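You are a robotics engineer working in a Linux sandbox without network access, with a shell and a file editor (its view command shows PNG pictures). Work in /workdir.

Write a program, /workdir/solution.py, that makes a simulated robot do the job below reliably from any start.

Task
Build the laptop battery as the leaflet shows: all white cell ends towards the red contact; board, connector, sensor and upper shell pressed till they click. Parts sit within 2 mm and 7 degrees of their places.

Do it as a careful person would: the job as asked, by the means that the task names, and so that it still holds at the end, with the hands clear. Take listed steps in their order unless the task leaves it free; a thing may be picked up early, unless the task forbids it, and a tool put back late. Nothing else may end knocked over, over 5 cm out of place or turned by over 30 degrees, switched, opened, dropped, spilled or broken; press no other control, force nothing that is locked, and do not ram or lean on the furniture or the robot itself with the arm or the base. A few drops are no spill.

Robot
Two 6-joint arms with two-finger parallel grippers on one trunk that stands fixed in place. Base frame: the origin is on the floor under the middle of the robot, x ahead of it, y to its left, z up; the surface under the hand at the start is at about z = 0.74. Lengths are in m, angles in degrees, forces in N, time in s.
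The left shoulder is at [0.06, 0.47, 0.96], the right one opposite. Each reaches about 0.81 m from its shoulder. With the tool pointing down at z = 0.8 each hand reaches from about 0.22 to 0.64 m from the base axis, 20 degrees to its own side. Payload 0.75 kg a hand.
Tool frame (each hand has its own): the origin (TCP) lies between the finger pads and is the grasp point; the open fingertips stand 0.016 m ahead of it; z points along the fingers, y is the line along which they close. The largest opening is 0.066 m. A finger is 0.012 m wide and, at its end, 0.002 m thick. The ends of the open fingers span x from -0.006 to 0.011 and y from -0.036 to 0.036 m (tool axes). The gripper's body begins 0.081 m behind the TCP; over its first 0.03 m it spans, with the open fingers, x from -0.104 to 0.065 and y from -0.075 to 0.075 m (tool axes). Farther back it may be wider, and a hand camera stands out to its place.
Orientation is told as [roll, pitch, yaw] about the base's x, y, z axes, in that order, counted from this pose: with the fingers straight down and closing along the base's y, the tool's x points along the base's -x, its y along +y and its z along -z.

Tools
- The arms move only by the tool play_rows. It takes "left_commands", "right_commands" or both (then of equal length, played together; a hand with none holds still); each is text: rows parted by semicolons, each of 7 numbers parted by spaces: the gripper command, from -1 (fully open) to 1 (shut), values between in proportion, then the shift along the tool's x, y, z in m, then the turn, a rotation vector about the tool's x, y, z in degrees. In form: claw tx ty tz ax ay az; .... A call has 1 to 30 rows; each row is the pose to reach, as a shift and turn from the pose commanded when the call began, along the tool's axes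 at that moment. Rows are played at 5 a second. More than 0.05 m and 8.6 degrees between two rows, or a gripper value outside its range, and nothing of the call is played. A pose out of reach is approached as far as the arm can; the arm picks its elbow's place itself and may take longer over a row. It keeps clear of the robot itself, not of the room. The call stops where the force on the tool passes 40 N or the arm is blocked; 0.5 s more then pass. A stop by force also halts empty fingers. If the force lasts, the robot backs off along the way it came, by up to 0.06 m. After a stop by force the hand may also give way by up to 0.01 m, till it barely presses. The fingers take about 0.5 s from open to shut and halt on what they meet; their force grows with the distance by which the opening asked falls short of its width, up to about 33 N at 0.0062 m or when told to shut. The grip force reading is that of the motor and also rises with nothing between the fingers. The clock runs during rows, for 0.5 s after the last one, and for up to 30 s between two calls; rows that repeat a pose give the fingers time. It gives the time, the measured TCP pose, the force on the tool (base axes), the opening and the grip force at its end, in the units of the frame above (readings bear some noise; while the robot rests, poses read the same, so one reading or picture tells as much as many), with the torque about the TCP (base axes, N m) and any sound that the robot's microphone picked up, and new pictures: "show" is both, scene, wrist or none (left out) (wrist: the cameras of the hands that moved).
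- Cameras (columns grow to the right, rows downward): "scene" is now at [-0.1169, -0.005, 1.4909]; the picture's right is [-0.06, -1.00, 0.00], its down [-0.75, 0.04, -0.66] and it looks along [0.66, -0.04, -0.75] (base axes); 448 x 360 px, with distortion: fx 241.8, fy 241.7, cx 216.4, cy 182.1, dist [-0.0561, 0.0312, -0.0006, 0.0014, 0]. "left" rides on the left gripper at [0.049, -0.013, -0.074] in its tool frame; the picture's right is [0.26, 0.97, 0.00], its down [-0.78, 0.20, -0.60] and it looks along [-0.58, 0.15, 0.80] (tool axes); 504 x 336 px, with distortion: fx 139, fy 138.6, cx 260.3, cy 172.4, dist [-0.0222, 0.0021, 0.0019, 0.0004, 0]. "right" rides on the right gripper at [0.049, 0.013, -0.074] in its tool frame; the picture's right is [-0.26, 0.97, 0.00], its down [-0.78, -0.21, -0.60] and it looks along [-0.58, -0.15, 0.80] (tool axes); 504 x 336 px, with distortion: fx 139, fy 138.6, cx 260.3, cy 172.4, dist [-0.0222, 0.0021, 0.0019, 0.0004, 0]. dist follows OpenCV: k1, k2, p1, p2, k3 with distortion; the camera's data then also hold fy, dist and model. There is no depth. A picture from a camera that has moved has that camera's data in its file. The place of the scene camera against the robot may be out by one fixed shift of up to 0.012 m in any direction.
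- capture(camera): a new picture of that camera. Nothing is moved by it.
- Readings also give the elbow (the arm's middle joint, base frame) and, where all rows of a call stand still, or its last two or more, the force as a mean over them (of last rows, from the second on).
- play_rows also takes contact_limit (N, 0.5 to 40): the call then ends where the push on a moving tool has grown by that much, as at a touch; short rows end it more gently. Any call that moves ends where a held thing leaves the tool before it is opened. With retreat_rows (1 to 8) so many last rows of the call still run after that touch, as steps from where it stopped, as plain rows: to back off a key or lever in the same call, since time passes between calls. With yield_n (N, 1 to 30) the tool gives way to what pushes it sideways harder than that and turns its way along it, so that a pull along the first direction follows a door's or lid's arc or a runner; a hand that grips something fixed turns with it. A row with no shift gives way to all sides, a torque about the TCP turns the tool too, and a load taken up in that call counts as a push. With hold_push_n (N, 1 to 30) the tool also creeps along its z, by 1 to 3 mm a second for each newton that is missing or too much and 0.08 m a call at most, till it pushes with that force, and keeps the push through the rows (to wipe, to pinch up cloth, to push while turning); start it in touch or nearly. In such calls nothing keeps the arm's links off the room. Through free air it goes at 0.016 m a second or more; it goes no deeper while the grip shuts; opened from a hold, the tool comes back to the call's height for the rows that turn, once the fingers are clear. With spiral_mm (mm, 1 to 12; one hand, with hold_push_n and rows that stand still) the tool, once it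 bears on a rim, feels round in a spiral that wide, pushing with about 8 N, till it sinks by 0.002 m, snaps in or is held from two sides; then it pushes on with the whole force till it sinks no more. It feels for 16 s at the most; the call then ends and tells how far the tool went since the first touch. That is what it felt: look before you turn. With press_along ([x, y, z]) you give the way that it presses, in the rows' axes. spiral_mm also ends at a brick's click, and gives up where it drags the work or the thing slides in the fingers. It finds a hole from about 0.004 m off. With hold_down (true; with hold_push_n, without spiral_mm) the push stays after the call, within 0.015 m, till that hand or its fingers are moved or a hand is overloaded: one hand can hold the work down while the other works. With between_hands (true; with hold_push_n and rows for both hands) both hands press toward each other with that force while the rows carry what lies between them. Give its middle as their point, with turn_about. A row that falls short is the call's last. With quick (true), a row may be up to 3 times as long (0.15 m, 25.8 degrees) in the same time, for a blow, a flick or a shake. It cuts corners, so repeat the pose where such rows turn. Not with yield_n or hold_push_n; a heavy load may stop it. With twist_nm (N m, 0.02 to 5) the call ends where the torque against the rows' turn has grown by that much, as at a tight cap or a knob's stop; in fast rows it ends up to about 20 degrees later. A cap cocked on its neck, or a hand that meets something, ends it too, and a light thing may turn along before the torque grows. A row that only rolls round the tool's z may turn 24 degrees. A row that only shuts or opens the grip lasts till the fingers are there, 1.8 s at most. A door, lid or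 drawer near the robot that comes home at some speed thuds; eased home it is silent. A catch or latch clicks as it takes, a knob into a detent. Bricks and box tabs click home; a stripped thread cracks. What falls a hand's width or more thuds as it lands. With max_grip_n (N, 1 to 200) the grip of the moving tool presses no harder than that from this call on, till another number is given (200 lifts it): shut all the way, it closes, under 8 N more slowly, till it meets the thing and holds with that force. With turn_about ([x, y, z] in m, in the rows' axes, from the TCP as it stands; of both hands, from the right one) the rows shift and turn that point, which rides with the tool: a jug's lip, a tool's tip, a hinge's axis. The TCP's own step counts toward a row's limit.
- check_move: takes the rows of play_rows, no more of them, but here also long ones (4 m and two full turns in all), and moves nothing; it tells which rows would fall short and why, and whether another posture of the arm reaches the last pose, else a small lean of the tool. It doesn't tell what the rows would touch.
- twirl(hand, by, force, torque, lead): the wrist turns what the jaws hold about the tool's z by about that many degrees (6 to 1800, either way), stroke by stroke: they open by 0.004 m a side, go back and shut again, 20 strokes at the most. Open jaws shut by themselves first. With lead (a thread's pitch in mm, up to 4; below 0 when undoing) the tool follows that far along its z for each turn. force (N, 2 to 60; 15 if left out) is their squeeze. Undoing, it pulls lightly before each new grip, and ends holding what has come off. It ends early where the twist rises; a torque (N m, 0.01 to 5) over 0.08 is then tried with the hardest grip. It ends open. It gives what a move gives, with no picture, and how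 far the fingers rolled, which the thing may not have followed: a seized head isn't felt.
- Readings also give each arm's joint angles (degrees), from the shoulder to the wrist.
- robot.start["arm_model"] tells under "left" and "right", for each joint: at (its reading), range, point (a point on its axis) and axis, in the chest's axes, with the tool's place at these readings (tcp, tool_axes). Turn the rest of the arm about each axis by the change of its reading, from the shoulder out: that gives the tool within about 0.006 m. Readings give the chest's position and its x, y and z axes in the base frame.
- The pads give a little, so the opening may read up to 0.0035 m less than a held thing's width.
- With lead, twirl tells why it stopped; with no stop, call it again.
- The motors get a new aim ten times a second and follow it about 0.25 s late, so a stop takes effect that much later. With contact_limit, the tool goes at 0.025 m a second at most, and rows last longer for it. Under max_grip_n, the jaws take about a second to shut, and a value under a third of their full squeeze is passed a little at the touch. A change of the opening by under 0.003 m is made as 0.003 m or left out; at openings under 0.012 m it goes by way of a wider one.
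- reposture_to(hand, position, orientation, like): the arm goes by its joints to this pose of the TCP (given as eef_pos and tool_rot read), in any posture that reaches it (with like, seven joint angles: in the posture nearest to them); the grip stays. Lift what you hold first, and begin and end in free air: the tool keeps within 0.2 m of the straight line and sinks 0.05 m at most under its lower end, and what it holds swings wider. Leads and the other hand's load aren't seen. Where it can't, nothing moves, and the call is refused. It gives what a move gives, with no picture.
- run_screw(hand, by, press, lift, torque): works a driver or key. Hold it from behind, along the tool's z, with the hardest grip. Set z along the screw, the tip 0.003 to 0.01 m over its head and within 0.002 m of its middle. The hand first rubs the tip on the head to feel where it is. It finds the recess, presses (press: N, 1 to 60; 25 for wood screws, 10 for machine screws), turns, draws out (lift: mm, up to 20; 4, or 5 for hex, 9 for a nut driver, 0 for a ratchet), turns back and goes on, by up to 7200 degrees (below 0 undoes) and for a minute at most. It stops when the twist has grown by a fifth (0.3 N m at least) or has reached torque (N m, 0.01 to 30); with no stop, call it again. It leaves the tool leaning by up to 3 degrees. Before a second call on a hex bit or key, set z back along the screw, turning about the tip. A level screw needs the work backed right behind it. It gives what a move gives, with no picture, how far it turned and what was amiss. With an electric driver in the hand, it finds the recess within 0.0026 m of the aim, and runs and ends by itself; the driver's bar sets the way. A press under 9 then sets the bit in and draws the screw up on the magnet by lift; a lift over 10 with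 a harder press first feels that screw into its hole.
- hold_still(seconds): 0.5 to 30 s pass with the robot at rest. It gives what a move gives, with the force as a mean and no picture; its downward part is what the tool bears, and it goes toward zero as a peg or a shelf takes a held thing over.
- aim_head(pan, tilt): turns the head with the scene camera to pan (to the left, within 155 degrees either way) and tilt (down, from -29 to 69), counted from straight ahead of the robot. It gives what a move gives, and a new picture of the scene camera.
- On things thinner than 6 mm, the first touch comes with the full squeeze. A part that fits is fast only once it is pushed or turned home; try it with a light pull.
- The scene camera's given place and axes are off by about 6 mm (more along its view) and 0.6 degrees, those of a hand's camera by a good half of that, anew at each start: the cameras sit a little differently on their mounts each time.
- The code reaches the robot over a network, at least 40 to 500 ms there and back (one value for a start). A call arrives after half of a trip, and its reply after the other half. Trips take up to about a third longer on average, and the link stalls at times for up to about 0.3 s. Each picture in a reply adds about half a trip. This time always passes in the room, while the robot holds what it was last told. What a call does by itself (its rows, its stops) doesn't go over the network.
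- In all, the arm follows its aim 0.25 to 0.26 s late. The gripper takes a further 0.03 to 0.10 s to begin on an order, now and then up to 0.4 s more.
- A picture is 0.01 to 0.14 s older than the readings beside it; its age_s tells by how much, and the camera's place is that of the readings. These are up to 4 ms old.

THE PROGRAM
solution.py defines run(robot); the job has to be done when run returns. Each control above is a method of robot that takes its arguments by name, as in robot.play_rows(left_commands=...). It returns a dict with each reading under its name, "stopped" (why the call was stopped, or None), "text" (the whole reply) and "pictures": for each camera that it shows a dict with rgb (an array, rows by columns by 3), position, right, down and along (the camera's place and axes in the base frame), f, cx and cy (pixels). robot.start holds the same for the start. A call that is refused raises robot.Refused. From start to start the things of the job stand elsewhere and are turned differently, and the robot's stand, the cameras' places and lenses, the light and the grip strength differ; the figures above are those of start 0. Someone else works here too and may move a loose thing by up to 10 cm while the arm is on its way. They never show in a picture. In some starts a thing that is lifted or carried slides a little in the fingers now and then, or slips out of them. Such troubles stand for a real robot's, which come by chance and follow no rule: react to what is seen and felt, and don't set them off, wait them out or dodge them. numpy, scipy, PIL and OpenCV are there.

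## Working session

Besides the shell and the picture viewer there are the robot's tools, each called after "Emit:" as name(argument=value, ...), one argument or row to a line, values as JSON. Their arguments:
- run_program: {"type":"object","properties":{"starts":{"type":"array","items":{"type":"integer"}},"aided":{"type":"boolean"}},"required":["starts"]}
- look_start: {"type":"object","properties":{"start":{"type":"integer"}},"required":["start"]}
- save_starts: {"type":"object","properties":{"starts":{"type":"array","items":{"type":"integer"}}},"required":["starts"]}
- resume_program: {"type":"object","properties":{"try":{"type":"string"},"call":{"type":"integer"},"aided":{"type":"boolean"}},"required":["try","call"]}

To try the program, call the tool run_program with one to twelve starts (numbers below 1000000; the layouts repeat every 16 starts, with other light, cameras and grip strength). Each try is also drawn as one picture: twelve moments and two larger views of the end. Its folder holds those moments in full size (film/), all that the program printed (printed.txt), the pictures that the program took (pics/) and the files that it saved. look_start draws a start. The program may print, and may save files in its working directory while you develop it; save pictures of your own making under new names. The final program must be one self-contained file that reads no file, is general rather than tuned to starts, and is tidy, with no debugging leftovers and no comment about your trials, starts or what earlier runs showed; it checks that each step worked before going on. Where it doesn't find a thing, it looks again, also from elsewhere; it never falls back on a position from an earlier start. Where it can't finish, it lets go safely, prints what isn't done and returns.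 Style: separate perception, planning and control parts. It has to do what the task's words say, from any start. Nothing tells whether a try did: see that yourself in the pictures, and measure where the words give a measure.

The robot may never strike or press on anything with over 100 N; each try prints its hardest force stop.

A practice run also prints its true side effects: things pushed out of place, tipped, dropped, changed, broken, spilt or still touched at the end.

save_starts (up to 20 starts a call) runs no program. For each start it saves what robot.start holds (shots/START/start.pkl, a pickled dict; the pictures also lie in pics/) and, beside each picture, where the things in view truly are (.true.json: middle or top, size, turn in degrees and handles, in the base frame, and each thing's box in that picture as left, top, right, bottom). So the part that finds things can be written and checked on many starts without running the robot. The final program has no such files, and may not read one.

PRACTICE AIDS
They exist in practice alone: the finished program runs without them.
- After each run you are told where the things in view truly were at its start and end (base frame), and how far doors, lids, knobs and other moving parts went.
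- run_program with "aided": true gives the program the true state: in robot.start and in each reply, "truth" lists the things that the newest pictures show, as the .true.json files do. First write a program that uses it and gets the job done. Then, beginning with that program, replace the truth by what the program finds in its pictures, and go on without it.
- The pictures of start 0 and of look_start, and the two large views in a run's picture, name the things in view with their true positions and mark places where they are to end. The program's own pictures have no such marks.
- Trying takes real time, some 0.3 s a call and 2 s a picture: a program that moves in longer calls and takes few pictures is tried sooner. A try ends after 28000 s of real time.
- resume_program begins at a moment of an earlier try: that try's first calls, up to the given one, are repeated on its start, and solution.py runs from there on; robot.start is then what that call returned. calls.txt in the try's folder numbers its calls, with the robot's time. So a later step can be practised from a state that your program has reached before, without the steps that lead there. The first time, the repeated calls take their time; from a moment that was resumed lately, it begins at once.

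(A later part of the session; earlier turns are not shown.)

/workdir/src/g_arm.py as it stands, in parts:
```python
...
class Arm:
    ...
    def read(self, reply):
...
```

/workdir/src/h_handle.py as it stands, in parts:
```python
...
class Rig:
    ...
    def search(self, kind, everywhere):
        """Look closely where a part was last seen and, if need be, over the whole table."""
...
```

Emit:
run_program(
  starts=[147,148,149,150,151,161],
  aided=true,
)

```text
start 147: the program ran to its end; ended at 642 s after 319 calls; force stops 0; side effects: none; picture: runs/025_start147/film.png
truly, at the start (base frame, m): minus contact middle [0.373, -0.139, 0.755], turned -83.0 degrees; bridge contact middle [0.379, -0.187, 0.755], turned -83.0 degrees; bridge contact middle [0.439, -0.131, 0.755], turned -83.0 degrees; plus contact middle [0.444, -0.179, 0.755], turned -83.0 degrees; battery cell middle [0.288, 0.158, 0.749], turned 178.0 degrees; battery cell middle [0.287, 0.2, 0.749], turned -171.0 degrees; battery cell middle [0.364, 0.16, 0.749], turned -99.0 degrees; battery cell middle [0.301, 0.098, 0.749], turned -38.0 degrees; battery cell middle [0.353, -0.004, 0.749], turned 69.0 degrees; battery cell middle [0.591, 0.201, 0.749], turned 49.0 degrees; control board middle [0.638, -0.129, 0.743], turned -87.0 degrees; connector middle [0.291, -0.022, 0.743], turned -45.0 degrees; heat sensor middle [0.311, -0.214, 0.743], turned -175.0 degrees; upper battery shell middle [0.578, 0.053, 0.747], turned -93.0 degrees; lower battery shell middle [0.448, 0.06, 0.746], turned -90.0 degrees; cell rest middle [0.448, 0.27, 0.745], turned -90.0 degrees
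truly, at the end (base frame, m): minus contact middle [0.443, 0.166, 0.751], turned 90.0 degrees; bridge contact middle [0.443, 0.026, 0.751], turned 90.0 degrees; bridge contact middle [0.443, 0.096, 0.751], turned -90.0 degrees; plus contact middle [0.443, -0.046, 0.751], turned 90.0 degrees; battery cell middle [0.288, 0.158, 0.749], turned 178.0 degrees; battery cell middle [0.287, 0.2, 0.749], turned -171.0 degrees; battery cell middle [0.364, 0.16, 0.749], turned -99.0 degrees; battery cell middle [0.301, 0.098, 0.749], turned -38.0 degrees; battery cell middle [0.353, -0.004, 0.749], turned 69.0 degrees; battery cell middle [0.591, 0.201, 0.749], turned 49.0 degrees; control board middle [0.469, 0.111, 0.751], turned 90.0 degrees; connector middle [0.469, 0.005, 0.754], turned 90.0 degrees; heat sensor middle [0.311, -0.214, 0.743], turned -175.0 degrees; upper battery shell middle [0.552, 0.04, 0.747], turned -92.0 degrees; lower battery shell middle [0.448, 0.06, 0.746], turned -90.0 degrees; contact rest middle [0.467, -0.152, 0.745], turned -84.0 degrees
out of time

start 148: the program ran to its end; ended at 832 s after 413 calls; force stops 1, the hardest at 40 N; side effects: none; picture: runs/025_start148/film.png
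truly, at the start (base frame, m): minus contact middle [0.382, -0.047, 0.755], turned -88.0 degrees; bridge contact middle [0.384, -0.095, 0.755], turned -88.0 degrees; bridge contact middle [0.448, -0.045, 0.755], turned -88.0 degrees; plus contact middle [0.45, -0.093, 0.755], turned -88.0 degrees; battery cell middle [0.61, 0.257, 0.749], turned 149.0 degrees; battery cell middle [0.278, 0.34, 0.749], turned 63.0 degrees; battery cell middle [0.358, 0.288, 0.749], turned -180.0 degrees; battery cell middle [0.595, 0.343, 0.749], turned 56.0 degrees; battery cell middle [0.583, 0.048, 0.749], turned -107.0 degrees; battery cell middle [0.605, 0.174, 0.749], turned 164.0 degrees; control board middle [0.501, -0.174, 0.743], turned 22.0 degrees; connector middle [0.396, 0.191, 0.743], turned -84.0 degrees; heat sensor middle [0.452, -0.016, 0.749], turned 162.0 degrees; upper battery shell middle [0.316, 0.14, 0.747], turned 78.0 degrees; red lead middle [0.352, -0.185, 0.742]; contact rest middle [0.475, -0.068, 0.745], turned -88.0 degrees
truly, at the end (base frame, m): bridge contact middle [0.443, 0.126, 0.751], turned 90.0 degrees; plus contact middle [0.443, 0.056, 0.751], turned -90.0 degrees; battery cell middle [0.61, 0.257, 0.749], turned 149.0 degrees; battery cell middle [0.278, 0.34, 0.749], turned 63.0 degrees; battery cell middle [0.358, 0.288, 0.749], turned -180.0 degrees; battery cell middle [0.595, 0.343, 0.749], turned 56.0 degrees; battery cell middle [0.583, 0.048, 0.749], turned -107.0 degrees; battery cell middle [0.605, 0.174, 0.749], turned 164.0 degrees; control board middle [0.469, 0.212, 0.751], turned 90.0 degrees; connector middle [0.469, 0.106, 0.754], turned 91.0 degrees; heat sensor middle [0.452, -0.015, 0.749], turned 162.0 degrees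; upper battery shell middle [0.316, 0.14, 0.747], turned 78.0 degrees; lower battery shell middle [0.447, 0.161, 0.746], turned -90.0 degrees; contact rest middle [0.476, -0.067, 0.745], turned -88.0 degrees; cell rest middle [0.448, 0.37, 0.745], turned -90.0 degrees; wide red plug middle [0.452, -0.16, 0.744], turned -89.0 degrees
out of time

start 149: the program ran to its end; ended at 929 s after 522 calls; force stops 0; side effects: none; picture: runs/025_start149/film.png
truly, at the start (base frame, m): minus contact middle [0.361, -0.184, 0.755], turned -91.0 degrees; bridge contact middle [0.36, -0.232, 0.755], turned -91.0 degrees; bridge contact middle [0.427, -0.185, 0.755], turned -91.0 degrees; plus contact middle [0.426, -0.233, 0.755], turned -91.0 degrees; battery cell middle [0.462, 0.156, 0.749], turned 174.0 degrees; battery cell middle [0.303, 0.125, 0.749], turned -135.0 degrees; battery cell middle [0.638, 0.151, 0.749], turned -122.0 degrees; battery cell middle [0.468, 0.22, 0.755], turned -90.0 degrees; battery cell middle [0.324, 0.024, 0.749], turned 117.0 degrees; battery cell middle [0.658, 0.283, 0.749], turned 115.0 degrees; control board middle [0.344, -0.068, 0.743], turned 135.0 degrees; connector middle [0.322, -0.261, 0.748], turned 171.0 degrees; heat sensor middle [0.393, -0.142, 0.743], turned 67.0 degrees; upper battery shell middle [0.565, -0.016, 0.747], turned -74.0 degrees; lower battery shell middle [0.448, 0.01, 0.746], turned -90.0 degrees; contact rest middle [0.452, -0.209, 0.745], turned -91.0 degrees
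truly, at the end (base frame, m): minus contact middle [0.443, 0.114, 0.751], turned 90.0 degrees; bridge contact middle [0.443, -0.026, 0.751], turned 90.0 degrees; bridge contact middle [0.443, 0.045, 0.751], turned -90.0 degrees; plus contact middle [0.443, -0.097, 0.751], turned 90.0 degrees; battery cell middle [0.462, 0.156, 0.749], turned 174.0 degrees; battery cell middle [0.303, 0.125, 0.749], turned -135.0 degrees; battery cell middle [0.638, 0.151, 0.749], turned -122.0 degrees; battery cell middle [0.468, 0.22, 0.755], turned -90.0 degrees; battery cell middle [0.324, 0.024, 0.749], turned 117.0 degrees; battery cell middle [0.658, 0.283, 0.749], turned 115.0 degrees; control board middle [0.469, 0.061, 0.751], turned 90.0 degrees; connector middle [0.469, -0.046, 0.754], turned 90.0 degrees; heat sensor middle [0.393, -0.142, 0.743], turned 67.0 degrees; upper battery shell middle [0.565, -0.016, 0.747], turned -74.0 degrees; lower battery shell middle [0.448, 0.01, 0.746], turned -90.0 degrees; contact rest middle [0.452, -0.21, 0.745], turned -91.0 degrees
out of time

start 150: the program ran to its end; ended at 930 s after 402 calls; force stops 0; side effects: none; picture: runs/025_start150/film.png
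truly, at the start (base frame, m): minus contact middle [0.352, -0.071, 0.755], turned -92.0 degrees; bridge contact middle [0.35, -0.119, 0.755], turned -92.0 degrees; bridge contact middle [0.417, -0.073, 0.755], turned -92.0 degrees; plus contact middle [0.416, -0.121, 0.755], turned -92.0 degrees; battery cell middle [0.312, 0.343, 0.749], turned 102.0 degrees; battery cell middle [0.483, 0.254, 0.749], turned -6.0 degrees; battery cell middle [0.433, 0.329, 0.755], turned 92.0 degrees; battery cell middle [0.623, 0.329, 0.749], turned -92.0 degrees; battery cell middle [0.304, 0.116, 0.749], turned -51.0 degrees; battery cell middle [0.379, 0.125, 0.749], turned 114.0 degrees; control board middle [0.334, 0.032, 0.743], turned -33.0 degrees; connector middle [0.571, 0.247, 0.743], turned -17.0 degrees; heat sensor middle [0.502, -0.187, 0.743], turned 65.0 degrees; upper battery shell middle [0.549, 0.103, 0.747], turned -88.0 degrees; lower battery shell middle [0.448, 0.11, 0.746], turned -90.0 degrees; red lead middle [0.352, -0.235, 0.742]
truly, at the end (base frame, m): bridge contact middle [0.443, 0.075, 0.751], turned 90.0 degrees; plus contact middle [0.443, 0.003, 0.751], turned 90.0 degrees; battery cell middle [0.312, 0.343, 0.749], turned 102.0 degrees; battery cell middle [0.483, 0.254, 0.749], turned -6.0 degrees; battery cell middle [0.433, 0.329, 0.755], turned 92.0 degrees; battery cell middle [0.304, 0.116, 0.749], turned -51.0 degrees; battery cell middle [0.379, 0.125, 0.749], turned 114.0 degrees; control board middle [0.469, 0.161, 0.751], turned 90.0 degrees; connector middle [0.469, 0.054, 0.754], turned 91.0 degrees; heat sensor middle [0.502, -0.187, 0.743], turned 65.0 degrees; upper battery shell middle [0.549, 0.103, 0.747], turned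 -88.0 degrees; lower battery shell middle [0.448, 0.11, 0.746], turned -90.0 degrees; contact rest middle [0.442, -0.099, 0.745], turned -92.0 degrees; battery leaflet middle [0.716, 0.047, 0.873], turned -90.0 degrees; wide red plug middle [0.45, -0.21, 0.744], turned -90.0 degrees; yellow lead middle [0.352, -0.355, 0.742]
out of time

start 151: the program ran to its end; ended at 672 s after 342 calls; force stops 0; side effects: none; picture: runs/025_start151/film.png
truly, at the start (base frame, m): minus contact middle [0.301, -0.192, 0.755], turned -93.0 degrees; bridge contact middle [0.299, -0.24, 0.755], turned -93.0 degrees; bridge contact middle [0.367, -0.195, 0.755], turned -93.0 degrees; plus contact middle [0.365, -0.243, 0.755], turned -93.0 degrees; battery cell middle [0.332, 0.126, 0.749], turned -13.0 degrees; battery cell middle [0.355, 0.073, 0.749], turned -16.0 degrees; battery cell middle [0.428, 0.22, 0.755], turned 90.0 degrees; battery cell middle [0.46, 0.151, 0.749], turned 4.0 degrees; battery cell middle [0.298, 0.246, 0.752], turned 156.0 degrees; battery cell middle [0.626, 0.199, 0.749], turned 137.0 degrees; control board middle [0.331, -0.064, 0.743], turned 95.0 degrees; connector middle [0.597, -0.254, 0.743], turned -139.0 degrees; heat sensor middle [0.512, -0.116, 0.743], turned 153.0 degrees; upper battery shell middle [0.603, -0.014, 0.747], turned -89.0 degrees; contact rest middle [0.392, -0.22, 0.745], turned -93.0 degrees; lower battery shell middle [0.448, 0.01, 0.746], turned -90.0 degrees
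truly, at the end (base frame, m): minus contact middle [0.444, 0.115, 0.751], turned 90.0 degrees; bridge contact middle [0.443, -0.025, 0.751], turned -90.0 degrees; bridge contact middle [0.444, 0.045, 0.751], turned 90.0 degrees; plus contact middle [0.443, -0.095, 0.751], turned -90.0 degrees; battery cell middle [0.332, 0.126, 0.749], turned -13.0 degrees; battery cell middle [0.355, 0.073, 0.749], turned -16.0 degrees; battery cell middle [0.428, 0.22, 0.755], turned 90.0 degrees; battery cell middle [0.46, 0.151, 0.749], turned 4.0 degrees; battery cell middle [0.298, 0.246, 0.752], turned 156.0 degrees; battery cell middle [0.626, 0.199, 0.749], turned 137.0 degrees; control board middle [0.469, 0.061, 0.751], turned 90.0 degrees; connector middle [0.469, -0.045, 0.755], turned 90.0 degrees; heat sensor middle [0.512, -0.116, 0.743], turned 153.0 degrees; upper battery shell middle [0.603, -0.014, 0.747], turned -89.0 degrees; lower battery shell middle [0.448, 0.01, 0.746], turned -90.0 degrees; contact rest middle [0.392, -0.221, 0.745], turned -93.0 degrees
out of time

start 161: the program ran to its end; ended at 929 s after 434 calls; force stops 0; side effects: none; picture: runs/025_start161/film.png
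truly, at the start (base frame, m): minus contact middle [0.383, -0.114, 0.755], turned -97.0 degrees; bridge contact middle [0.378, -0.162, 0.755], turned -97.0 degrees; bridge contact middle [0.449, -0.122, 0.755], turned -97.0 degrees; plus contact middle [0.443, -0.169, 0.755], turned -97.0 degrees; battery cell middle [0.362, 0.009, 0.749], turned -24.0 degrees; battery cell middle [0.348, 0.262, 0.755], turned -88.0 degrees; battery cell middle [0.652, 0.174, 0.749], turned -104.0 degrees; battery cell middle [0.342, 0.123, 0.749], turned 15.0 degrees; battery cell middle [0.28, 0.186, 0.749], turned -87.0 degrees; battery cell middle [0.3, 0.281, 0.749], turned 85.0 degrees; control board middle [0.592, -0.121, 0.749], turned -30.0 degrees; connector middle [0.3, -0.188, 0.743], turned -46.0 degrees; heat sensor middle [0.283, 0.004, 0.743], turned -120.0 degrees; upper battery shell middle [0.563, 0.052, 0.747], turned -93.0 degrees; contact rest middle [0.472, -0.148, 0.745], turned -97.0 degrees; red lead middle [0.352, -0.285, 0.742]
truly, at the end (base frame, m): bridge contact middle [0.443, 0.025, 0.751], turned 90.0 degrees; bridge contact middle [0.443, 0.094, 0.751], turned 90.0 degrees; plus contact middle [0.443, -0.045, 0.751], turned 91.0 degrees; battery cell middle [0.296, 0.081, 0.749], turned -29.0 degrees; battery cell middle [0.348, 0.262, 0.755], turned -88.0 degrees; battery cell middle [0.652, 0.174, 0.749], turned -104.0 degrees; battery cell middle [0.342, 0.123, 0.749], turned 15.0 degrees; battery cell middle [0.28, 0.186, 0.749], turned -87.0 degrees; battery cell middle [0.3, 0.281, 0.749], turned 85.0 degrees; control board middle [0.469, 0.111, 0.751], turned 90.0 degrees; connector middle [0.469, 0.005, 0.754], turned 89.0 degrees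; heat sensor middle [0.283, 0.004, 0.743], turned -120.0 degrees; upper battery shell middle [0.563, 0.052, 0.747], turned -93.0 degrees; lower battery shell middle [0.448, 0.06, 0.746], turned -90.0 degrees; contact rest middle [0.472, -0.149, 0.745], turned -96.0 degrees; wide red plug middle [0.45, -0.26, 0.744], turned -90.0 degrees
out of time
```

```bash
cd /workdir; for s in 147 148 149 150 151 161; do echo "== $s"; sed -n '/STEP 5/,$p' runs/025_start$s/log.txt | grep "INJECT\|truth held\|felt\|levelling 8\|dip\|down\|rise\|SOUND\|STOP\|TROUBLE\|CAME\|review" | sed 's/truth held err.*tilt/T/' | cut -d']' -f2- | cut -c1-70 | tr '\n' '|' | cut -c1-2000; echo; done; grep -h "STOPPED" runs/025*/log.txt
```

```text
== 147
    T 90 |    T 62 |    T 61 |    T 9 |    T 3 | felt toe 7.0 heel 7.2 back 4.5 across -4.3 error -2.0| INJECT|    T 9 | dip toe 8.3 heel 14.5 back -2.3 across 1.8 wanted 2.2|    T 2 | levelling 8 toe 9.7 heel 9.5 back 3.6 across -3.7| felt toe 15.3 heel 15.4 back 4.3 across -0.5 error 6.3| INJECT|    T 11 UNSEEN| dip toe 10.3 heel 16.4 back -2.0 across 4.5 wanted 2.2|    T 2 | levelling 8 toe 9.5 heel 9.4 back 3.2 across -3.2| felt toe 13.5 heel 13.3 back 3.6 across -3.0 error 4.3|    T 10 UNSEEN| dip toe 3.8 heel 9.7 back 3.7 across 0.5 wanted 2.2|    T 2 UNSEEN| down toe 5.2 heel 5.0 back -0.4 across 0.5| rise 0.0 along -0.1| SOUND ['heard: snap']|

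== 148
    T 90 |    T 100 |    T 100 |    T 33 |    T 33 |    T 12 |    T 1 | felt toe 8.2 heel 8.2 back 2.9 across -3.2 error -0.8| INJECT|    T 10 | dip toe 8.6 heel 14.5 back -3.3 across 1.6 wanted 2.2|    T 1 | levelling 8 toe 9.3 heel 9.5 back 3.6 across -3.8| felt toe 9.5 heel 9.7 back 4.0 across -3.9 error 0.6| INJECT|    T 10 | dip toe 8.0 heel 14.2 back -3.1 across 3.9 wanted 2.2|    T 5 | levelling 8 toe 9.0 heel 9.0 back 3.1 across -4.0| felt toe 9.1 heel 9.4 back 5.0 across -2.3 error 0.2|    T 8 | dip toe 8.9 heel 15.1 back 4.4 across 3.2 wanted 2.2|    T 1 | levelling 8 toe 8.8 heel 8.9 back 3.3 across -4.5| felt toe 9.1 heel 9.2 back 3.5 across -4.3 error 0.1|    T 9 | dip toe 7.2 heel 13.3 back 5.4 across -0.7 wanted 2.2|    T 3 | levelling 8 toe 8.9 heel 9.0 back 4.2 across -4.8| felt toe 11.6 heel 11.9 back 5.9 across -2.7 error 2.7|    T 9 | dip toe 1.4 heel 7.3 back 5.4 across -0.3 wanted 2.2|    T 1 | down toe 2.7 heel 3.0 back -0.1 across -0.3| rise 0.0 along 7.8| rise 0.0 along -0.6| SOUND ['heard: snap']|

== 149
    T 88 |    T 60 |    T 60 |    T 1 |    T 1 |    T 10 |    T 1 | felt toe 8.4 heel 8.7 back -1.2 across -2.3 error -0.5| INJECT|    T 11 | dip toe 7.8 heel 13.9 back -2.8 across 1.0 wanted 2.2|    T 1 | levelling 8 toe 8.9 heel 9.1 back -1.0 across -3.4| felt toe 9.0 heel 8.9 back -2.7 across -4.4 error -0.1| INJECT|    T 10 | dip toe 9.6 heel 15.9 back -1.4 across 4.4 wanted 2.2|    T 1 | levelling 8 toe 9.4 heel 9.4 back -2.5 across -4.6| felt toe 9.5 heel 9.6 back -2.3 across -4.2 error 0.5|    T 10 | dip toe 9.4 heel 15.5 back 3.1 across 2.5 wanted 2.2|    T 1 | levelling 8 toe 9.0 heel 9.0 back -3.8 across -3.1| felt toe 10.2 heel 10.1 back -3.9 across -4.1 error 1.1|    T 10 | dip toe 2.5 heel 8.5 back 3.6 across -0.1 wanted 2.2|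    T 4 | down toe 6.9 heel 5.2 back -4.2 across 0.8|    T 8 | down toe 5.7 heel 3.5 back -2.3 across 0.6|    T 6 | down toe 4.0 heel 3.9 back 2.6 across 0.4| rise 0.0 along 0.9| rise 0.0 along 0.9| review connector [-0.3 1.3 2.9 -0.6 1.3 1.5] True| review connector [-1.0 1.9 2.1 -1.0 1.9 1.0] True| review connector [-1.9 1.0 2.3 -2.0 1.0 2.3] True| review connector [-2.1 -0.8 2.3 -2.5 -0.8 3.7] True|    T 10 |    T 11 |    T 2 | felt toe 8.2 heel 8.4 back -1.0 across -1.8 error -0.7|    T 11 | dip toe 8.8 heel 14.8 back 3.5 across 0.5 wanted 2.2|    T 1 | levelling 8 toe 8.5 heel 8.8 back -2.8 across -3.8| felt toe 10.5 heel 10.5 back -3.3 across -3.6 error 1.5|    T 9 | dip toe 7.5 heel 13.6 back 5.2 across 2.2 wanted 2.2|    T 1 | levelling 8 toe 7.4 heel 7.4 back -4.0 across -5.1| felt toe 11.1 heel 11.0 back -3.9 across -5.2 error 2.0|    T 10 | dip toe 1.7 heel 7.7 back 2.0 across 0.0 wanted 2.2|    T 1 | levelling 8 toe 5.9 heel 5.8 back -4.0 across -4.4| felt toe 11.8 heel 11.7 back -2.0 across -3.4 error 2.7|    T 10 | dip toe 0.1 heel 6.0 back 2.6 across -0.4 wanted 2.2|    T 0 | down toe 5.0 heel 4.9 back 1.4 across 0.9| rise 0.0 along -0.1| rise 0.0 along -0.1| SOUND ['heard: snap']|

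== 150
    T 90 |    T 100 |    T 100 |    T 33 |    T 33 |    T 11 |    T 0 | felt toe 8.5 heel 8.5 back 3.2 across -3.8 error -0.5| INJECT|    T 10 | dip toe 7.3 heel 13.5 back -2.1 across -0.1 wanted 2.2|    T 2 | levelling 8 toe 9.0 heel 9.1 back 3.3 across -5.4| felt toe 9.6 heel 9.6 back 2.4 across -4.3 error 0.5| INJECT|    T 10 | dip toe 8.9 heel 14.8 back -2.9 across 3.5 wanted 2.2|    T 3 | levelling 8 toe 9.0 heel 9.0 back 3.0 across -4.7| felt toe 9.1 heel 9.2 back 2.9 across -5.2 error 0.1|    T 9 | dip toe 9.4 heel 15.8 back 3.9 across 4.1 wanted 2.2|    T 0 | levelling 8 toe 9.3 heel 9.1 back 3.0 across -4.3| felt toe 11.8 heel 12.1 back 5.7 across -1.2 error 2.9|    T 10 | dip toe 0.4 heel 6.2 back 3.2 across -1.1 wanted 2.2|    T 1 | levelling 8 toe 6.8 heel 6.7 back 3.0 across -5.3| felt toe 7.0 heel 6.8 back 2.2 across -6.0 error -2.2|    T 9 | dip toe 2.8 heel 8.6 back 6.1 across 0.6 wanted 2.2|    T 1 | down toe 3.1 heel 3.2 back 0.2 across -0.3| rise 0.0 along 7.4| SOUND ['heard: snap']|

== 151
    T 90 |    T 47 |    T 48 |    T 11 |    T 2 | felt toe 8.4 heel 8.5 back 4.0 across -4.9 error -0.6| INJECT|    T 12 | dip toe 8.5 heel 14.7 back -1.6 across 0.7 wanted 2.2|    T 2 | levelling 8 toe 9.1 heel 8.2 back 2.3 across -4.3| felt toe 11.0 heel 10.4 back -3.6 across 0.9 error 1.7| INJECT|    T 11 | dip toe 7.7 heel 13.9 back -2.7 across 3.6 wanted 2.2|    T 2 | levelling 8 toe 7.6 heel 6.8 back 1.1 across -4.0| felt toe 8.1 heel 7.5 back -0.0 across -2.9 error -1.3|    T 12 | dip toe 2.2 heel 8.1 back 3.0 across 0.3 wanted 2.2|    T 3 | down toe 4.2 heel 4.4 back -0.2 across 0.2| rise 0.0 along 0.0| rise 0.0 along 0.0| review connector [-0.8 0.4 1.6 -0.5 0.4 0.0] True| SOUND ['heard: snap']|

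== 161
    T 90 |    T 63 |    T 61 |    T 5 |    T 3 | felt toe 10.5 heel 10.9 back 4.5 across -1.7 error 1.7| INJECT|    T 9 | dip toe 7.0 heel 13.0 back -2.2 across 1.1 wanted 2.2|    T 3 | levelling 8 toe 8.2 heel 7.9 back 2.9 across -3.6| felt toe 8.2 heel 8.2 back 3.8 across -2.9 error -0.8| INJECT|    T 11 UNSEEN| dip toe 8.9 heel 15.0 back -3.1 across 4.6 wanted 2.2|    T 2 | levelling 8 toe 8.8 heel 8.4 back 0.3 across -4.0| felt toe 10.2 heel 10.0 back -1.9 across 0.9 error 1.1|    T 11 | dip toe 1.7 heel 7.7 back 0.9 across 0.9 wanted 2.2|    T 7 UNSEEN| down toe 5.4 heel 4.7 back -1.9 across 1.2|    T 11 | down toe 3.9 heel 3.3 back 0.3 across 0.8| rise 0.0 along -4.4| rise 0.0 along 0.5| review connector [-0.1 -1.2 2.0 -0.1 -1.3 3.2] True| review connector [0.3 -0.9 1.6 -0.4 -0.9 3.2] True| review connector [-0.8 33.0 3.7 0.4 -34.9 1.4] True|    T 15 |    T 14 |    T 4 | felt toe 11.2 heel 11.6 back -0.7 across -4.6 error 2.4|    T 10 | dip toe 3.7 heel 9.8 back 2.0 across 1.5 wanted 2.2|    T 1 | down toe 3.8 heel 4.4 back 0.7 across 0.5| rise 0.0 along 4.1| SOUND ['heard: snap']|

[214 482] STOPPED stopped in row 5 (right hand): the force on the tool passed its limit at 40 N (the readings are from after the stop); the commanded pose is now the measured one
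```

```bash
cd /workdir && sed -n '/STEP 5/,$p' runs/025_start149/log.txt | grep -v "fit .* shell\|pins\|window" | sed -n '/dip toe 2.5/,/felt/p' | cut -c1-150 | grep -v "press \(8\|10\|12\|14\|16\|20\|22\|24\) "; echo; sed -n '/STEP 5/,$p' runs/025_start161/log.txt | grep -v "fit .* shell\|pins\|window" | sed -n '/dip toe 1.7/,/felt/p' | cut -c1-150 | grep -v "press \(8\|10\|12\|14\|16\|20\|22\|24\) "
```

```text
[331 676] dip toe 2.5 heel 8.5 back 3.6 across -0.1 wanted 2.2
[332 678] slide toe 3.1 heel 8.9 back 0.3 across -0.2
[333 679] heel toe 7.0 heel 8.8 back -0.5 across 0.9
[334 680] slide toe 6.8 heel 12.5 back -0.4 across 1.1
[335 682] heel toe 7.2 heel 8.7 back -3.2 across 1.8
[336 683] heel toe 7.2 heel 8.5 back -3.2 across 1.5
[337 684] heel toe 6.8 heel 8.5 back -2.1 across 1.7
[338 685] slide toe 6.6 heel 12.0 back -2.4 across 1.8
[339 686] heel toe 6.7 heel 7.9 back -5.2 across 1.8
[340 688] heel toe 6.6 heel 7.6 back -5.0 across 1.8
[341 689] heel toe 6.4 heel 7.8 back -4.7 across 1.9
[342 690] level toe 6.3 heel 6.3 back -2.5 across 1.9
[343 691]  fit 179 held connector agr 0.41 len 113 [-0.6 -0.0 -0.2 -0.1 -2.8 0.2] share 0.38 [0.0]
[343 691]    truth held err [-0.6 0.3 0.1] tool [0.3 -0.6 -0.1] start off 1.3 tilt 4 
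[343 691] down toe 6.9 heel 5.2 back -4.2 across 0.8
[348 697]  fit 181 held connector agr 0.38 len 111 [-0.1 0.0 -0.2 -0.1 -3.3 0.5] share 0.45 [0.0]
[348 697]    truth held err [-0.8 0.3 -0.4] tool [0.3 -0.8 0.4] start off 1.1 tilt 8 
[348 697] down toe 5.7 heel 3.5 back -2.3 across 0.6
[353 703]  fit 183 held connector agr 0.40 len 103 [-0.2 0.0 -0.2 0.1 -0.3 0.2] share 0.44 [0.0]
[353 703]    truth held err [-0.2 0.6 0.0] tool [0.6 -0.2 0.1] start off 0.9 tilt 6 
[353 703] down toe 4.0 heel 3.9 back 2.6 across 0.4
[353 703] rise 0.0 along 0.9
[354 705] press 6 reads 15 [-0.2 -0.2 -0.3]
[360 711] press 18 reads 24 [-1.2 -1.0 -1.4]
[360 711] rise 0.0 along 0.9
[361 712] press 6 reads 11 [-0.0 0.1 0.1]
[367 718] press 18 reads 20 [-0.3 -0.0 -0.1]
[371 724]  fit 185 lying connector agr 0.35 len 142 [-0.5 1.3 -0.8 -2.4 -1.0 0.6] share 0.63 [0.0 -9.4]
[371 724]    truth lying err [0.0 0.2 -1.8] tool [-0.1 0.0 1.8] start off 1.5 tilt 7 
[371 724] review connector [-0.3 1.3 2.9 -0.6 1.3 1.5] True
[373 734]  fit 187 lying connector agr 0.28 len 120 [-0.4 0.9 0.2 -0.2 -0.0 -0.2] share 0.51 [0.0 -17.1]
[373 734]    truth lying err [-0.3 1.1 -1.6] tool [-0.5 -1.0 1.6] start off 1.8 tilt 7 
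[378 740] press 6 reads 11 [-1.9 0.1 -1.0]
[384 745] press 18 reads 27 [-3.1 -0.5 -0.9]
[388 749] press 26 reads 33 [-3.2 -1.1 -1.6]
[391 753]  fit 189 lying connector agr 0.29 len 112 [-0.2 -0.2 0.4 0.9 -0.3 -0.3] share 0.47 [0.0 -24.6]
[391 753]    truth lying err [-0.5 1.9 -2.4] tool [-0.7 -1.6 2.6] start off 3.5 tilt 4 
[391 753] review connector [-1.0 1.9 2.1 -1.0 1.9 1.0] True
[392 755]  fit 191 lying connector agr 0.30 len 115 [0.0 -0.1 0.1 0.1 -0.0 -0.2] share 0.66 [0.0 -32.4]
[392 755]    truth lying err [-0.5 1.8 -2.3] tool [-0.7 -1.5 2.4] start off 3.1 tilt 4 
[398 762] press 6 reads 9 [-2.2 -0.2 -0.4]
[404 768] press 18 reads 20 [-4.0 -1.5 -1.4]
[408 772] press 26 reads 28 [-4.7 -2.3 -1.4]
[411 776]  fit 193 lying connector agr 0.32 len 142 [-1.0 -0.8 1.5 1.7 -2.7 0.3] share 0.57 [0.0 -39.8]
[411 776]    truth lying err [-0.5 1.9 -2.6] tool [-0.7 -1.6 2.8] start off 5.0 tilt 7 
[411 776] review connector [-1.9 1.0 2.3 -2.0 1.0 2.3] True
[412 778]  fit 195 lying connector agr 0.35 len 152 [0.0 -1.3 0.2 0.3 -0.4 0.1] share 0.57 [0.0 -48.1]
[412 778]    truth lying err [-0.4 0.6 -2.4] tool [-0.6 -0.4 2.4] start off 3.3 tilt 7 
[418 785] press 6 reads 14 [-0.5 -0.1 -0.2]
[424 790] press 18 reads 21 [-2.1 -0.6 -0.4]
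[428 794] press 26 reads 32 [-2.1 -1.0 -0.8]
[431 798]  fit 197 lying connector agr 0.35 len 140 [-0.4 -0.5 1.7 2.1 -2.6 0.3] share 0.59 [0.0 -55.9]
[431 798]    truth lying err [0.2 1.2 -3.0] tool [-0.0 -0.8 3.1] start off 5.0 tilt 9 
[431 798] review connector [-2.1 -0.8 2.3 -2.5 -0.8 3.7] True
[431 798] plan connector 1.1 (right,False) [460.2 -48.8 757.0]
[433 808]  fit 198 lying connector agr 0.42 len 143 [-0.2 -0.8 1.3 0.3 0.2 0.4] share 0.64 [0.0 -63.8]
[433 808]    truth lying err [0.0 0.3 -1.6] tool [0.3 -0.2 1.6] start off 3.2 tilt 9 
[434 809]  fit 199 lying connector agr 0.40 len 307 [0.2 -0.1 0.1 -0.2 -0.2 0.1] share 0.44 [0.0 -72.3]
[434 809]    truth lying err [0.2 0.2 -1.5] tool [0.1 0.0 1.6] start off 1.7 tilt 9 
[439 815] at the grasp right [0.5 -0.0 -0.4]
[440 817] gap 5.3 of 6.0
[443 822]  fit 201 held connector agr 0.36 len 141 [0.2 0.0 -0.4 -1.4 1.4 -0.1] share 0.60 [0.0 -81.2]
[443 822]    truth held err [-0.1 0.1 -1.0] tool [0.0 -0.2 1.0] start off 1.4 tilt 10 
[443 822] plan connector 0.8 (right,False) [461.9 -47.9 794.0]
[444 823]  fit 203 held connector agr 0.40 len 140 [-0.0 0.0 -0.4 0.2 -0.7 -0.2] share 0.42 [0.0 -90.2]
[444 823]    truth held err [1.1 0.2 -0.9] tool [0.1 1.1 0.9] start off 1.7 tilt 11 
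[445 826]  fit 205 held connector agr 0.38 len 142 [0.2 -0.0 0.1 -0.2 0.8 0.1] share 0.34 [0.0]
[445 826]    truth held err [0.6 0.5 -1.1] tool [0.5 0.7 1.0] start off 1.2 tilt 2 
[447 830] felt toe 8.2 heel 8.4 back -1.0 across -1.8 error -0.7

[315 723] dip toe 1.7 heel 7.7 back 0.9 across 0.9 wanted 2.2
[316 725] slide toe 2.2 heel 8.2 back -0.2 across 0.9
[317 726] heel toe 4.8 heel 6.7 back -0.7 across 1.4
[318 728] slide toe 3.7 heel 9.3 back -0.8 across 0.5
[319 729] heel toe 6.5 heel 8.2 back -2.3 across 2.0
[320 731] heel toe 6.4 heel 8.0 back -2.0 across 1.9
[321 732] heel toe 6.4 heel 8.1 back -2.1 across 2.1
[322 734] slide toe 6.1 heel 11.6 back -2.1 across 1.6
[323 735] heel toe 6.5 heel 7.8 back -4.5 across 2.2
[324 737] heel toe 6.3 heel 7.5 back -4.2 across 1.9
[325 738] heel toe 6.2 heel 7.5 back -3.9 across 2.3
[326 740] level toe 4.9 heel 5.1 back -0.7 across 2.4
[327 741]  fit 165 held connector agr 0.23 len 117 [-0.2 0.0 -0.1 0.3 -1.3 -0.5] share -0.31 [0.0]
[327 741]    truth held err [-0.3 -0.4 1.0] tool [0.6 0.3 -0.8] start off 1.4 tilt 7 UNSEEN
[327 741] down toe 5.4 heel 4.7 back -1.9 across 1.2
[332 749]  fit 167 held connector agr 0.26 len 109 [-0.2 -0.0 0.1 0.2 -0.9 -0.6] share -0.28 [0.0]
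[332 749]    truth held err [0.3 -0.6 0.5] tool [0.7 -0.3 -0.4] start off 1.1 tilt 11 
[332 749] down toe 3.9 heel 3.3 back 0.3 across 0.8
[332 749] rise 0.0 along -4.4
[338 759] regripped gap 5.3 [0.0 0.5 0.8]
[339 760] press 6 reads 15 [-0.6 0.4 0.0]
[345 768] press 18 reads 27 [-1.6 0.8 -0.4]
[345 768] rise 0.0 along 0.5
[346 769] press 6 reads 23 [0.3 0.3 -0.2]
[352 776] press 18 reads 21 [-0.1 0.8 -0.3]
[356 782]  fit 169 lying connector agr 0.30 len 144 [-0.1 -1.2 -0.4 2.1 -1.2 0.0] share 0.28 [0.0 -10.0]
[356 782]    truth lying err [0.4 -1.3 -1.3] tool [1.0 -0.5 1.6] start off 1.1 tilt 15 
[356 782] review connector [-0.1 -1.2 2.0 -0.1 -1.3 3.2] True
[358 793]  fit 171 lying connector agr 0.29 len 120 [-0.1 0.5 -0.0 0.1 0.1 0.2] share 0.39 [0.0 -6.9]
[358 793]    truth lying err [0.4 -0.8 -1.4] tool [0.1 0.5 1.5] start off 1.9 tilt 15 
[363 801] press 6 reads 15 [-1.6 0.4 -0.5]
[369 808] press 18 reads 27 [-4.7 0.9 -0.9]
[373 813] press 26 reads 27 [-7.1 1.5 -0.8]
[376 818]  fit 173 lying connector agr 0.28 len 114 [0.1 -0.1 1.1 0.5 0.9 1.0] share 0.33 [0.0 -2.3]
[376 818]    truth lying err [0.4 -0.9 -1.6] tool [0.2 0.6 1.8] start off 2.8 tilt 15 
[376 818] review connector [0.3 -0.9 1.6 -0.4 -0.9 3.2] True
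[377 821]  fit 175 lying connector agr 0.31 len 124 [-0.2 -0.1 0.1 0.0 0.1 0.5] share 0.43 [-2.0 0.0]
[377 821]    truth lying err [0.3 -1.0 -1.5] tool [-0.0 0.7 1.7] start off 1.9 tilt 15 
[381 827] press 6 reads 9 [-2.7 0.8 -2.9]
[387 835] press 18 reads 19 [-4.7 1.6 -3.0]
[392 842]  fit 177 lying connector agr 0.31 len 134 [-0.0 -0.0 1.3 1.1 0.3 0.4] share 0.34 [0.0 -1.6]
[392 842]    truth lying err [0.3 -1.0 -1.4] tool [0.0 0.7 1.6] start off 2.9 tilt 15 
[392 842] review connector [-0.8 33.0 3.7 0.4 -34.9 1.4] True
[392 842] plan connector 7.0 (left,False) (right,True) [465.3 8.0 756.6]
[394 854]  fit 178 lying connector agr 0.42 len 261 [-0.7 2.5 3.6 7.2 0.6 -1.7] share 0.55 [-15.3 0.0]
[394 854]    truth lying err [-0.4 1.4 2.2] tool [0.1 0.4 -2.6] start off 1.8 tilt 15 
[394 854] plan connector 2.5 (right,False) [464.6 10.4 760.2]
[396 863]  fit 179 lying connector agr 0.43 len 146 [0.9 -0.5 1.6 -0.4 -1.6 0.4] share 0.63 [0.0 -25.5]
[396 863]    truth lying err [0.5 0.9 3.8] tool [2.2 0.5 -3.3] start off 2.7 tilt 15 
[397 866]  fit 180 lying connector agr 0.44 len 322 [-0.1 0.3 -0.3 0.2 0.7 0.2] share 0.54 [0.0 -37.5]
[397 866]    truth lying err [0.4 1.2 3.5] tool [2.4 0.5 -2.9] start off 4.0 tilt 15 
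[401 871] at the grasp right [-1.7 0.1 -1.1]
[403 875] gap 5.3 of 6.0
[406 881]  fit 182 held connector agr 0.37 len 156 [0.2 0.1 0.2 3.1 0.7 -0.1] share 0.28 [0.0 -50.5]
[406 881]    truth held err [0.4 1.1 3.8] tool [2.3 0.5 -3.1] start off 4.0 tilt 15 
[406 881] plan connector 1.0 (right,False) [469.4 10.1 792.8]
[407 883]  fit 184 held connector agr 0.42 len 156 [-0.2 0.0 0.1 0.0 0.5 -0.2] share 0.26 [0.0 -63.4]
[407 883]    truth held err [0.7 0.8 2.8] tool [1.7 0.8 -2.3] start off 3.1 tilt 14 
[408 886]  fit 186 held connector agr 0.42 len 159 [0.5 0.1 0.0 -0.2 0.0 -0.1] share 0.21 [0.0]
[408 886]    truth held err [0.1 1.5 2.6] tool [1.9 0.2 -2.3] start off 2.8 tilt 4 
[411 891] felt toe 11.2 heel 11.6 back -0.7 across -4.6 error 2.4
```

```bash
cd /workdir && cat > dev/heelstat.py <<'E'
import re,sys,glob
step=int(sys.argv[1]); frm=sys.argv[2]
for d in sorted(glob.glob('runs/0*_start*')):
    if d[5:8]<frm: continue
    try: L=open(d+'/log.txt').read()
    except: continue
    m=re.search(r'=== STEP %d .*?(?==== STEP|\Z)'%step,L,re.S)
    if not m: continue
    for a in m.group(0).split('] hover ')[1:]:
        H=re.findall(r'\] (heel|slide|level) toe (\S+) heel (\S+) back (\S+) across (\S+)',a)
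        if not H: continue
        T=re.findall(r'tilt (\d+).*\n.*\] down',a)
        first=a.split('review')[0]
        out='SNAP' if 'snap' in first else ('late' if 'snap' in a else 'no')
        hs=[h for h in H if h[0]=='heel']
        print(d[5:8],d[14:].ljust(3),out.ljust(4),'T',','.join(T).ljust(8),'n',len(hs),' '.join('%s/%s/%s'%h[1:4] for h in hs[:1]+hs[1:][-3:]),'| minback %.1f'%min(float(h[3]) for h in H))
E
python3 dev/heelstat.py 5 019 | sort -k3,3 -s | cut -c1-150
```

```text
019 80  SNAP T 1        n 1 5.0/6.4/-0.1 | minback -0.1
019 81  SNAP T 2        n 3 5.2/7.0/-0.5 5.5/7.1/-0.7 4.9/6.3/-0.8 | minback -0.8
019 82  SNAP T 1        n 3 5.4/7.0/-1.3 5.4/7.0/-1.3 5.1/6.4/-1.1 | minback -1.3
019 83  SNAP T 1        n 2 4.8/6.6/0.3 4.7/6.3/-0.7 | minback -0.7
019 85  SNAP T 1        n 3 5.9/7.7/0.0 5.1/6.7/-0.8 4.7/6.1/-0.9 | minback -0.9
019 86  SNAP T 8,8,5,4  n 1 3.8/5.5/-4.4 | minback -4.4
019 87  SNAP T 1        n 2 5.4/7.3/-0.1 4.5/6.1/-0.2 | minback -0.7
019 89  SNAP T 1        n 1 4.6/6.3/-0.5 | minback -0.5
019 90  SNAP T 1        n 2 5.0/6.9/-0.5 4.7/6.2/-0.9 | minback -0.9
019 93  SNAP T 0        n 3 5.0/6.6/-0.5 5.2/6.5/-0.7 5.2/6.3/-0.8 | minback -0.8
019 95  SNAP T 0        n 1 4.4/6.2/-0.4 | minback -0.4
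020 96  SNAP T 2        n 4 6.5/8.3/0.1 6.0/7.6/-0.5 5.3/6.8/-0.3 4.4/5.9/-0.4 | minback -0.5
020 98  SNAP T 2        n 4 5.1/7.0/-1.5 5.3/6.9/-1.5 5.2/6.6/-1.5 4.1/5.6/-1.6 | minback -1.6
019 91  late T 2        n 1 4.1/6.0/0.4 | minback 0.3
019 80  no   T          n 3 6.0/8.0/0.4 6.8/8.4/-2.4 6.1/7.1/-5.8 | minback -5.8
019 80  no   T 16       n 3 6.5/8.4/0.2 6.7/8.1/-4.7 5.3/6.4/-6.4 | minback -6.4
019 80  no   T          n 3 6.0/7.7/-0.3 7.3/8.9/-1.0 6.0/7.6/-1.1 | minback -1.1
019 80  no   T          n 3 5.3/6.9/0.3 5.8/7.3/-0.1 6.8/8.2/-0.5 | minback -0.5
019 86  no   T          n 3 5.5/7.3/-0.6 5.5/7.1/-0.8 5.2/6.5/-0.9 | minback -0.9
019 86  no   T          n 2 5.4/7.1/-2.1 5.3/6.7/-4.3 | minback -4.3
019 91  no   T          n 3 6.2/7.8/0.1 6.1/7.6/-0.0 5.7/6.9/-0.2 | minback -0.2
019 91  no   T          n 2 6.2/7.6/0.2 5.6/6.9/-0.0 | minback -0.0
019 91  no   T          n 3 6.2/8.1/0.1 5.9/7.6/-0.0 6.0/7.2/-0.4 | minback -0.4
019 91  no   T          n 1 5.6/7.0/-0.3 | minback -0.3
019 91  no   T          n 3 6.3/8.1/0.1 6.7/8.3/-0.3 6.7/8.1/-0.6 | minback -0.6
019 91  no   T          n 3 6.8/8.5/-0.2 6.2/7.8/-0.9 5.7/7.0/-1.8 | minback -1.8
019 91  no   T          n 1 6.0/7.1/-2.8 | minback -2.8
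019 91  no   T          n 3 6.7/8.4/-0.6 6.2/7.6/-1.9 6.0/7.3/-2.0 | minback -2.0
019 93  no   T          n 3 5.3/7.0/-0.9 5.4/7.0/-1.3 5.5/7.0/-1.6 | minback -1.6
019 93  no   T          n 3 6.0/7.6/-0.6 5.9/7.5/-1.2 5.7/7.3/-1.5 | minback -1.5
019 93  no   T          n 3 6.2/8.0/-0.9 6.1/7.8/-1.2 5.9/7.4/-1.1 | minback -1.2
019 93  no   T          n 2 6.0/7.6/-1.0 5.8/7.1/-1.4 | minback -1.4
019 93  no   T          n 3 6.1/7.8/-0.5 5.9/7.4/-0.8 5.4/6.8/-1.1 | minback -1.1
019 93  no   T          n 3 5.9/7.8/-0.6 5.8/7.6/-0.9 5.8/7.3/-0.9 | minback -1.0
019 95  no   T          n 2 5.1/6.8/1.4 6.7/8.0/-1.4 | minback -1.4
019 95  no   T          n 2 5.1/7.0/1.3 8.1/9.6/-4.0 | minback -4.0
020 102 SNAP T 1        n 5 5.5/7.4/0.4 5.4/6.9/-0.9 5.3/7.0/-0.9 5.0/6.4/-0.6 | minback -0.9
020 106 SNAP T 0        n 3 5.1/6.9/-0.3 6.4/8.0/-0.4 5.1/6.4/-0.4 | minback -0.4
020 107 SNAP T 2        n 7 6.2/8.0/0.2 5.7/7.2/0.1 5.8/7.1/0.0 6.4/7.7/-0.2 | minback -0.2
020 109 SNAP T 2,1      n 4 6.6/8.5/-1.3 6.3/8.0/-1.6 6.2/7.7/-1.5 4.8/6.4/-1.1 | minback -1.6
021 110 SNAP T 1        n 4 5.0/6.8/-0.7 5.2/6.8/-0.8 5.1/6.6/-0.7 3.6/5.3/-0.7 | minback -0.8
021 111 SNAP T 0,1      n 1 4.5/6.1/0.1 | minback 0.1
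021 112 SNAP T 2        n 1 4.5/6.3/-0.2 | minback -0.2
021 115 SNAP T 1        n 7 5.5/7.6/0.0 5.7/7.2/-0.0 5.3/6.7/-0.3 5.6/7.1/-0.2 | minback -0.3
021 122 SNAP T 1,1      n 5 5.9/7.5/-0.7 5.1/6.5/-1.1 5.4/6.9/-1.3 4.7/6.1/-1.3 | minback -1.3
021 123 SNAP T 2        n 1 4.6/6.2/-0.9 | minback -0.9
022 117 SNAP T 3,1      n 6 6.7/8.4/-0.2 5.1/6.5/-0.5 6.0/7.3/-1.6 5.0/6.2/-1.5 | minback -1.6
022 130 SNAP T 5        n 1 4.7/6.4/0.5 | minback 0.5
022 131 SNAP T 2        n 2 4.8/6.5/-0.5 4.6/6.1/-1.2 | minback -1.2
022 137 SNAP T 1        n 3 5.4/7.1/-1.2 5.3/7.0/-1.2 3.6/5.2/-1.0 | minback -1.2
022 138 SNAP T 1,1      n 7 6.8/8.6/-0.3 6.8/8.0/-0.5 5.8/7.1/-0.6 8.0/9.4/-0.5 | minback -0.6
023 119 SNAP T 1        n 2 5.3/6.6/0.8 4.8/6.0/0.4 | minback 0.4
023 124 SNAP T 2        n 2 5.8/7.4/-0.7 4.9/6.4/-0.7 | minback -0.7
023 125 SNAP T 3        n 4 5.7/7.5/-1.2 5.5/7.2/-1.5 5.4/7.0/-1.6 4.7/6.3/-1.6 | minback -1.6
023 126 SNAP T 1        n 3 5.0/6.6/-1.2 5.0/6.6/-1.3 4.5/6.0/-1.3 | minback -1.3
023 127 SNAP T 0        n 4 4.7/6.5/-0.7 5.1/6.7/-0.7 5.2/6.6/-0.9 5.1/6.4/-0.8 | minback -0.9
023 128 SNAP T 2        n 3 5.2/6.9/-0.1 5.2/6.9/0.0 4.7/6.2/-0.0 | minback -0.1
023 129 SNAP T 2        n 2 5.0/6.8/-0.3 4.5/5.9/-0.9 | minback -1.0
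023 132 SNAP T 1        n 1 4.4/6.2/-1.0 | minback -1.0
023 146 SNAP T 1        n 1 4.7/6.4/-1.3 | minback -1.3
024 133 SNAP T 2        n 4 5.3/7.1/-0.4 5.3/6.9/-1.0 5.2/6.8/-1.0 4.6/6.3/-0.9 | minback -1.0
024 134 SNAP T 0        n 1 4.7/6.4/1.0 | minback 0.6
024 135 SNAP T 2        n 2 4.8/6.5/-1.2 4.8/6.3/-1.3 | minback -1.6
024 136 SNAP T 3        n 1 4.5/6.4/-0.6 | minback -0.6
024 140 SNAP T 1        n 2 4.7/6.5/0.6 4.6/6.2/0.6 | minback 0.6
024 141 SNAP T 1        n 1 4.6/6.4/-0.6 | minback -0.6
024 142 SNAP T 1        n 2 5.5/7.1/-0.8 4.8/6.4/-0.8 | minback -0.8
024 143 SNAP T 1        n 3 5.4/7.2/0.0 5.1/6.6/-0.4 4.6/6.1/-0.3 | minback -0.4
024 144 SNAP T 1        n 3 5.0/6.6/0.0 4.9/6.6/0.2 4.6/6.2/0.2 | minback 0.0
024 162 SNAP T 1        n 4 5.0/6.7/0.1 5.1/6.7/-0.2 5.1/6.6/-0.1 4.6/6.2/-0.3 | minback -0.3
024 171 SNAP T 1        n 2 5.6/7.3/-0.7 4.7/6.1/-1.0 | minback -1.0
025 147 SNAP T 2        n 7 6.1/8.1/0.2 5.8/7.4/-0.3 5.3/6.6/-0.4 5.9/7.5/-0.2 | minback -0.4
025 148 SNAP T 1        n 1 3.2/4.8/-0.5 | minback -0.5
025 149 SNAP T 0        n 1 4.0/5.7/-5.2 | minback -5.2
025 150 SNAP T 1        n 2 4.9/6.5/-0.1 4.7/6.1/0.1 | minback -0.1
025 161 SNAP T 1        n 2 5.2/6.9/0.7 3.3/5.1/0.7 | minback 0.7
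023 120 late T 3        n 1 4.5/6.2/-0.4 | minback -0.4
023 155 late T 4        n 2 5.4/7.1/-1.5 4.8/6.3/-1.7 | minback -1.7
025 151 late T 3        n 3 6.1/7.7/-0.4 6.0/7.8/-0.7 4.1/5.7/-0.7 | minback -0.7
022 113 no   T 12,7,5,4 n 2 6.3/8.0/-3.2 4.8/6.3/-5.3 | minback -5.3
022 113 no   T          n 4 21.8/22.4/-22.6 24.5/24.7/-25.9 23.1/23.0/-31.5 18.9/18.9/-27.9 | minback -31.5
022 113 no   T 3,3,5,5  n 3 6.1/7.5/-1.6 6.6/7.7/-5.8 6.2/7.7/-6.2 | minback -6.2
022 113 no   T 1        n 1 -0.3/1.0/-4.9 | minback -4.9
022 116 no   T 1,3      n 7 5.7/7.4/0.4 10.5/12.0/-4.8 9.7/11.0/-5.7 9.9/11.4/-5.8 | minback -5.8
022 116 no   T 10,11    n 6 5.5/7.2/-2.3 5.2/6.7/-3.2 5.4/6.6/-3.8 4.9/6.2/-3.9 | minback -3.9
023 155 no   T 5,8      n 7 5.9/7.8/0.8 6.4/7.5/-3.7 6.5/7.4/-4.0 6.6/7.8/-3.8 | minback -4.0
024 135 no   T 16       n 7 5.2/7.0/-0.4 6.5/7.7/-4.5 6.2/7.3/-3.2 6.1/7.3/-3.4 | minback -4.5
024 145 no   T          n 1 9.4/11.3/-0.4 | minback -0.8
024 145 no   T 10       n 7 4.9/6.9/1.1 6.3/7.6/-4.3 6.3/7.3/-4.2 6.3/7.5/-4.1 | minback -4.3
024 145 no   T 3        n 2 5.4/7.3/-0.5 4.9/6.4/-1.1 | minback -1.1
024 145 no   T 1        n 1 2.0/3.3/-3.5 | minback -4.7
024 145 no   T          n 0  | minback -5.3
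024 145 no   T          n 0  | minback -5.9
024 145 no   T          n 0  | minback -5.1
024 145 no   T          n 0  | minback -4.3
024 145 no   T          n 0  | minback -4.8
024 145 no   T          n 0  | minback -4.6
024 145 no   T          n 0  | minback -6.5
024 145 no   T          n 0  | minback -5.4
024 145 no   T          n 0  | minback -4.9
024 145 no   T          n 0  | minback -4.1
025 149 no   T 4,8,6    n 7 7.0/8.8/-0.5 6.7/7.9/-5.2 6.6/7.6/-5.0 6.4/7.8/-4.7 | minback -5.2
025 149 no   T          n 4 6.4/8.1/-1.2 6.7/8.3/-7.5 6.6/8.0/-7.4 5.9/7.4/-6.7 | minback -7.5
025 150 no   T          n 4 6.5/8.3/-0.1 6.1/7.6/-2.3 6.4/7.9/-1.6 5.7/7.0/-4.6 | minback -5.8
025 161 no   T 7,11     n 7 4.8/6.7/-0.7 6.5/7.8/-4.5 6.3/7.5/-4.2 6.2/7.5/-3.9 | minback -4.5
```

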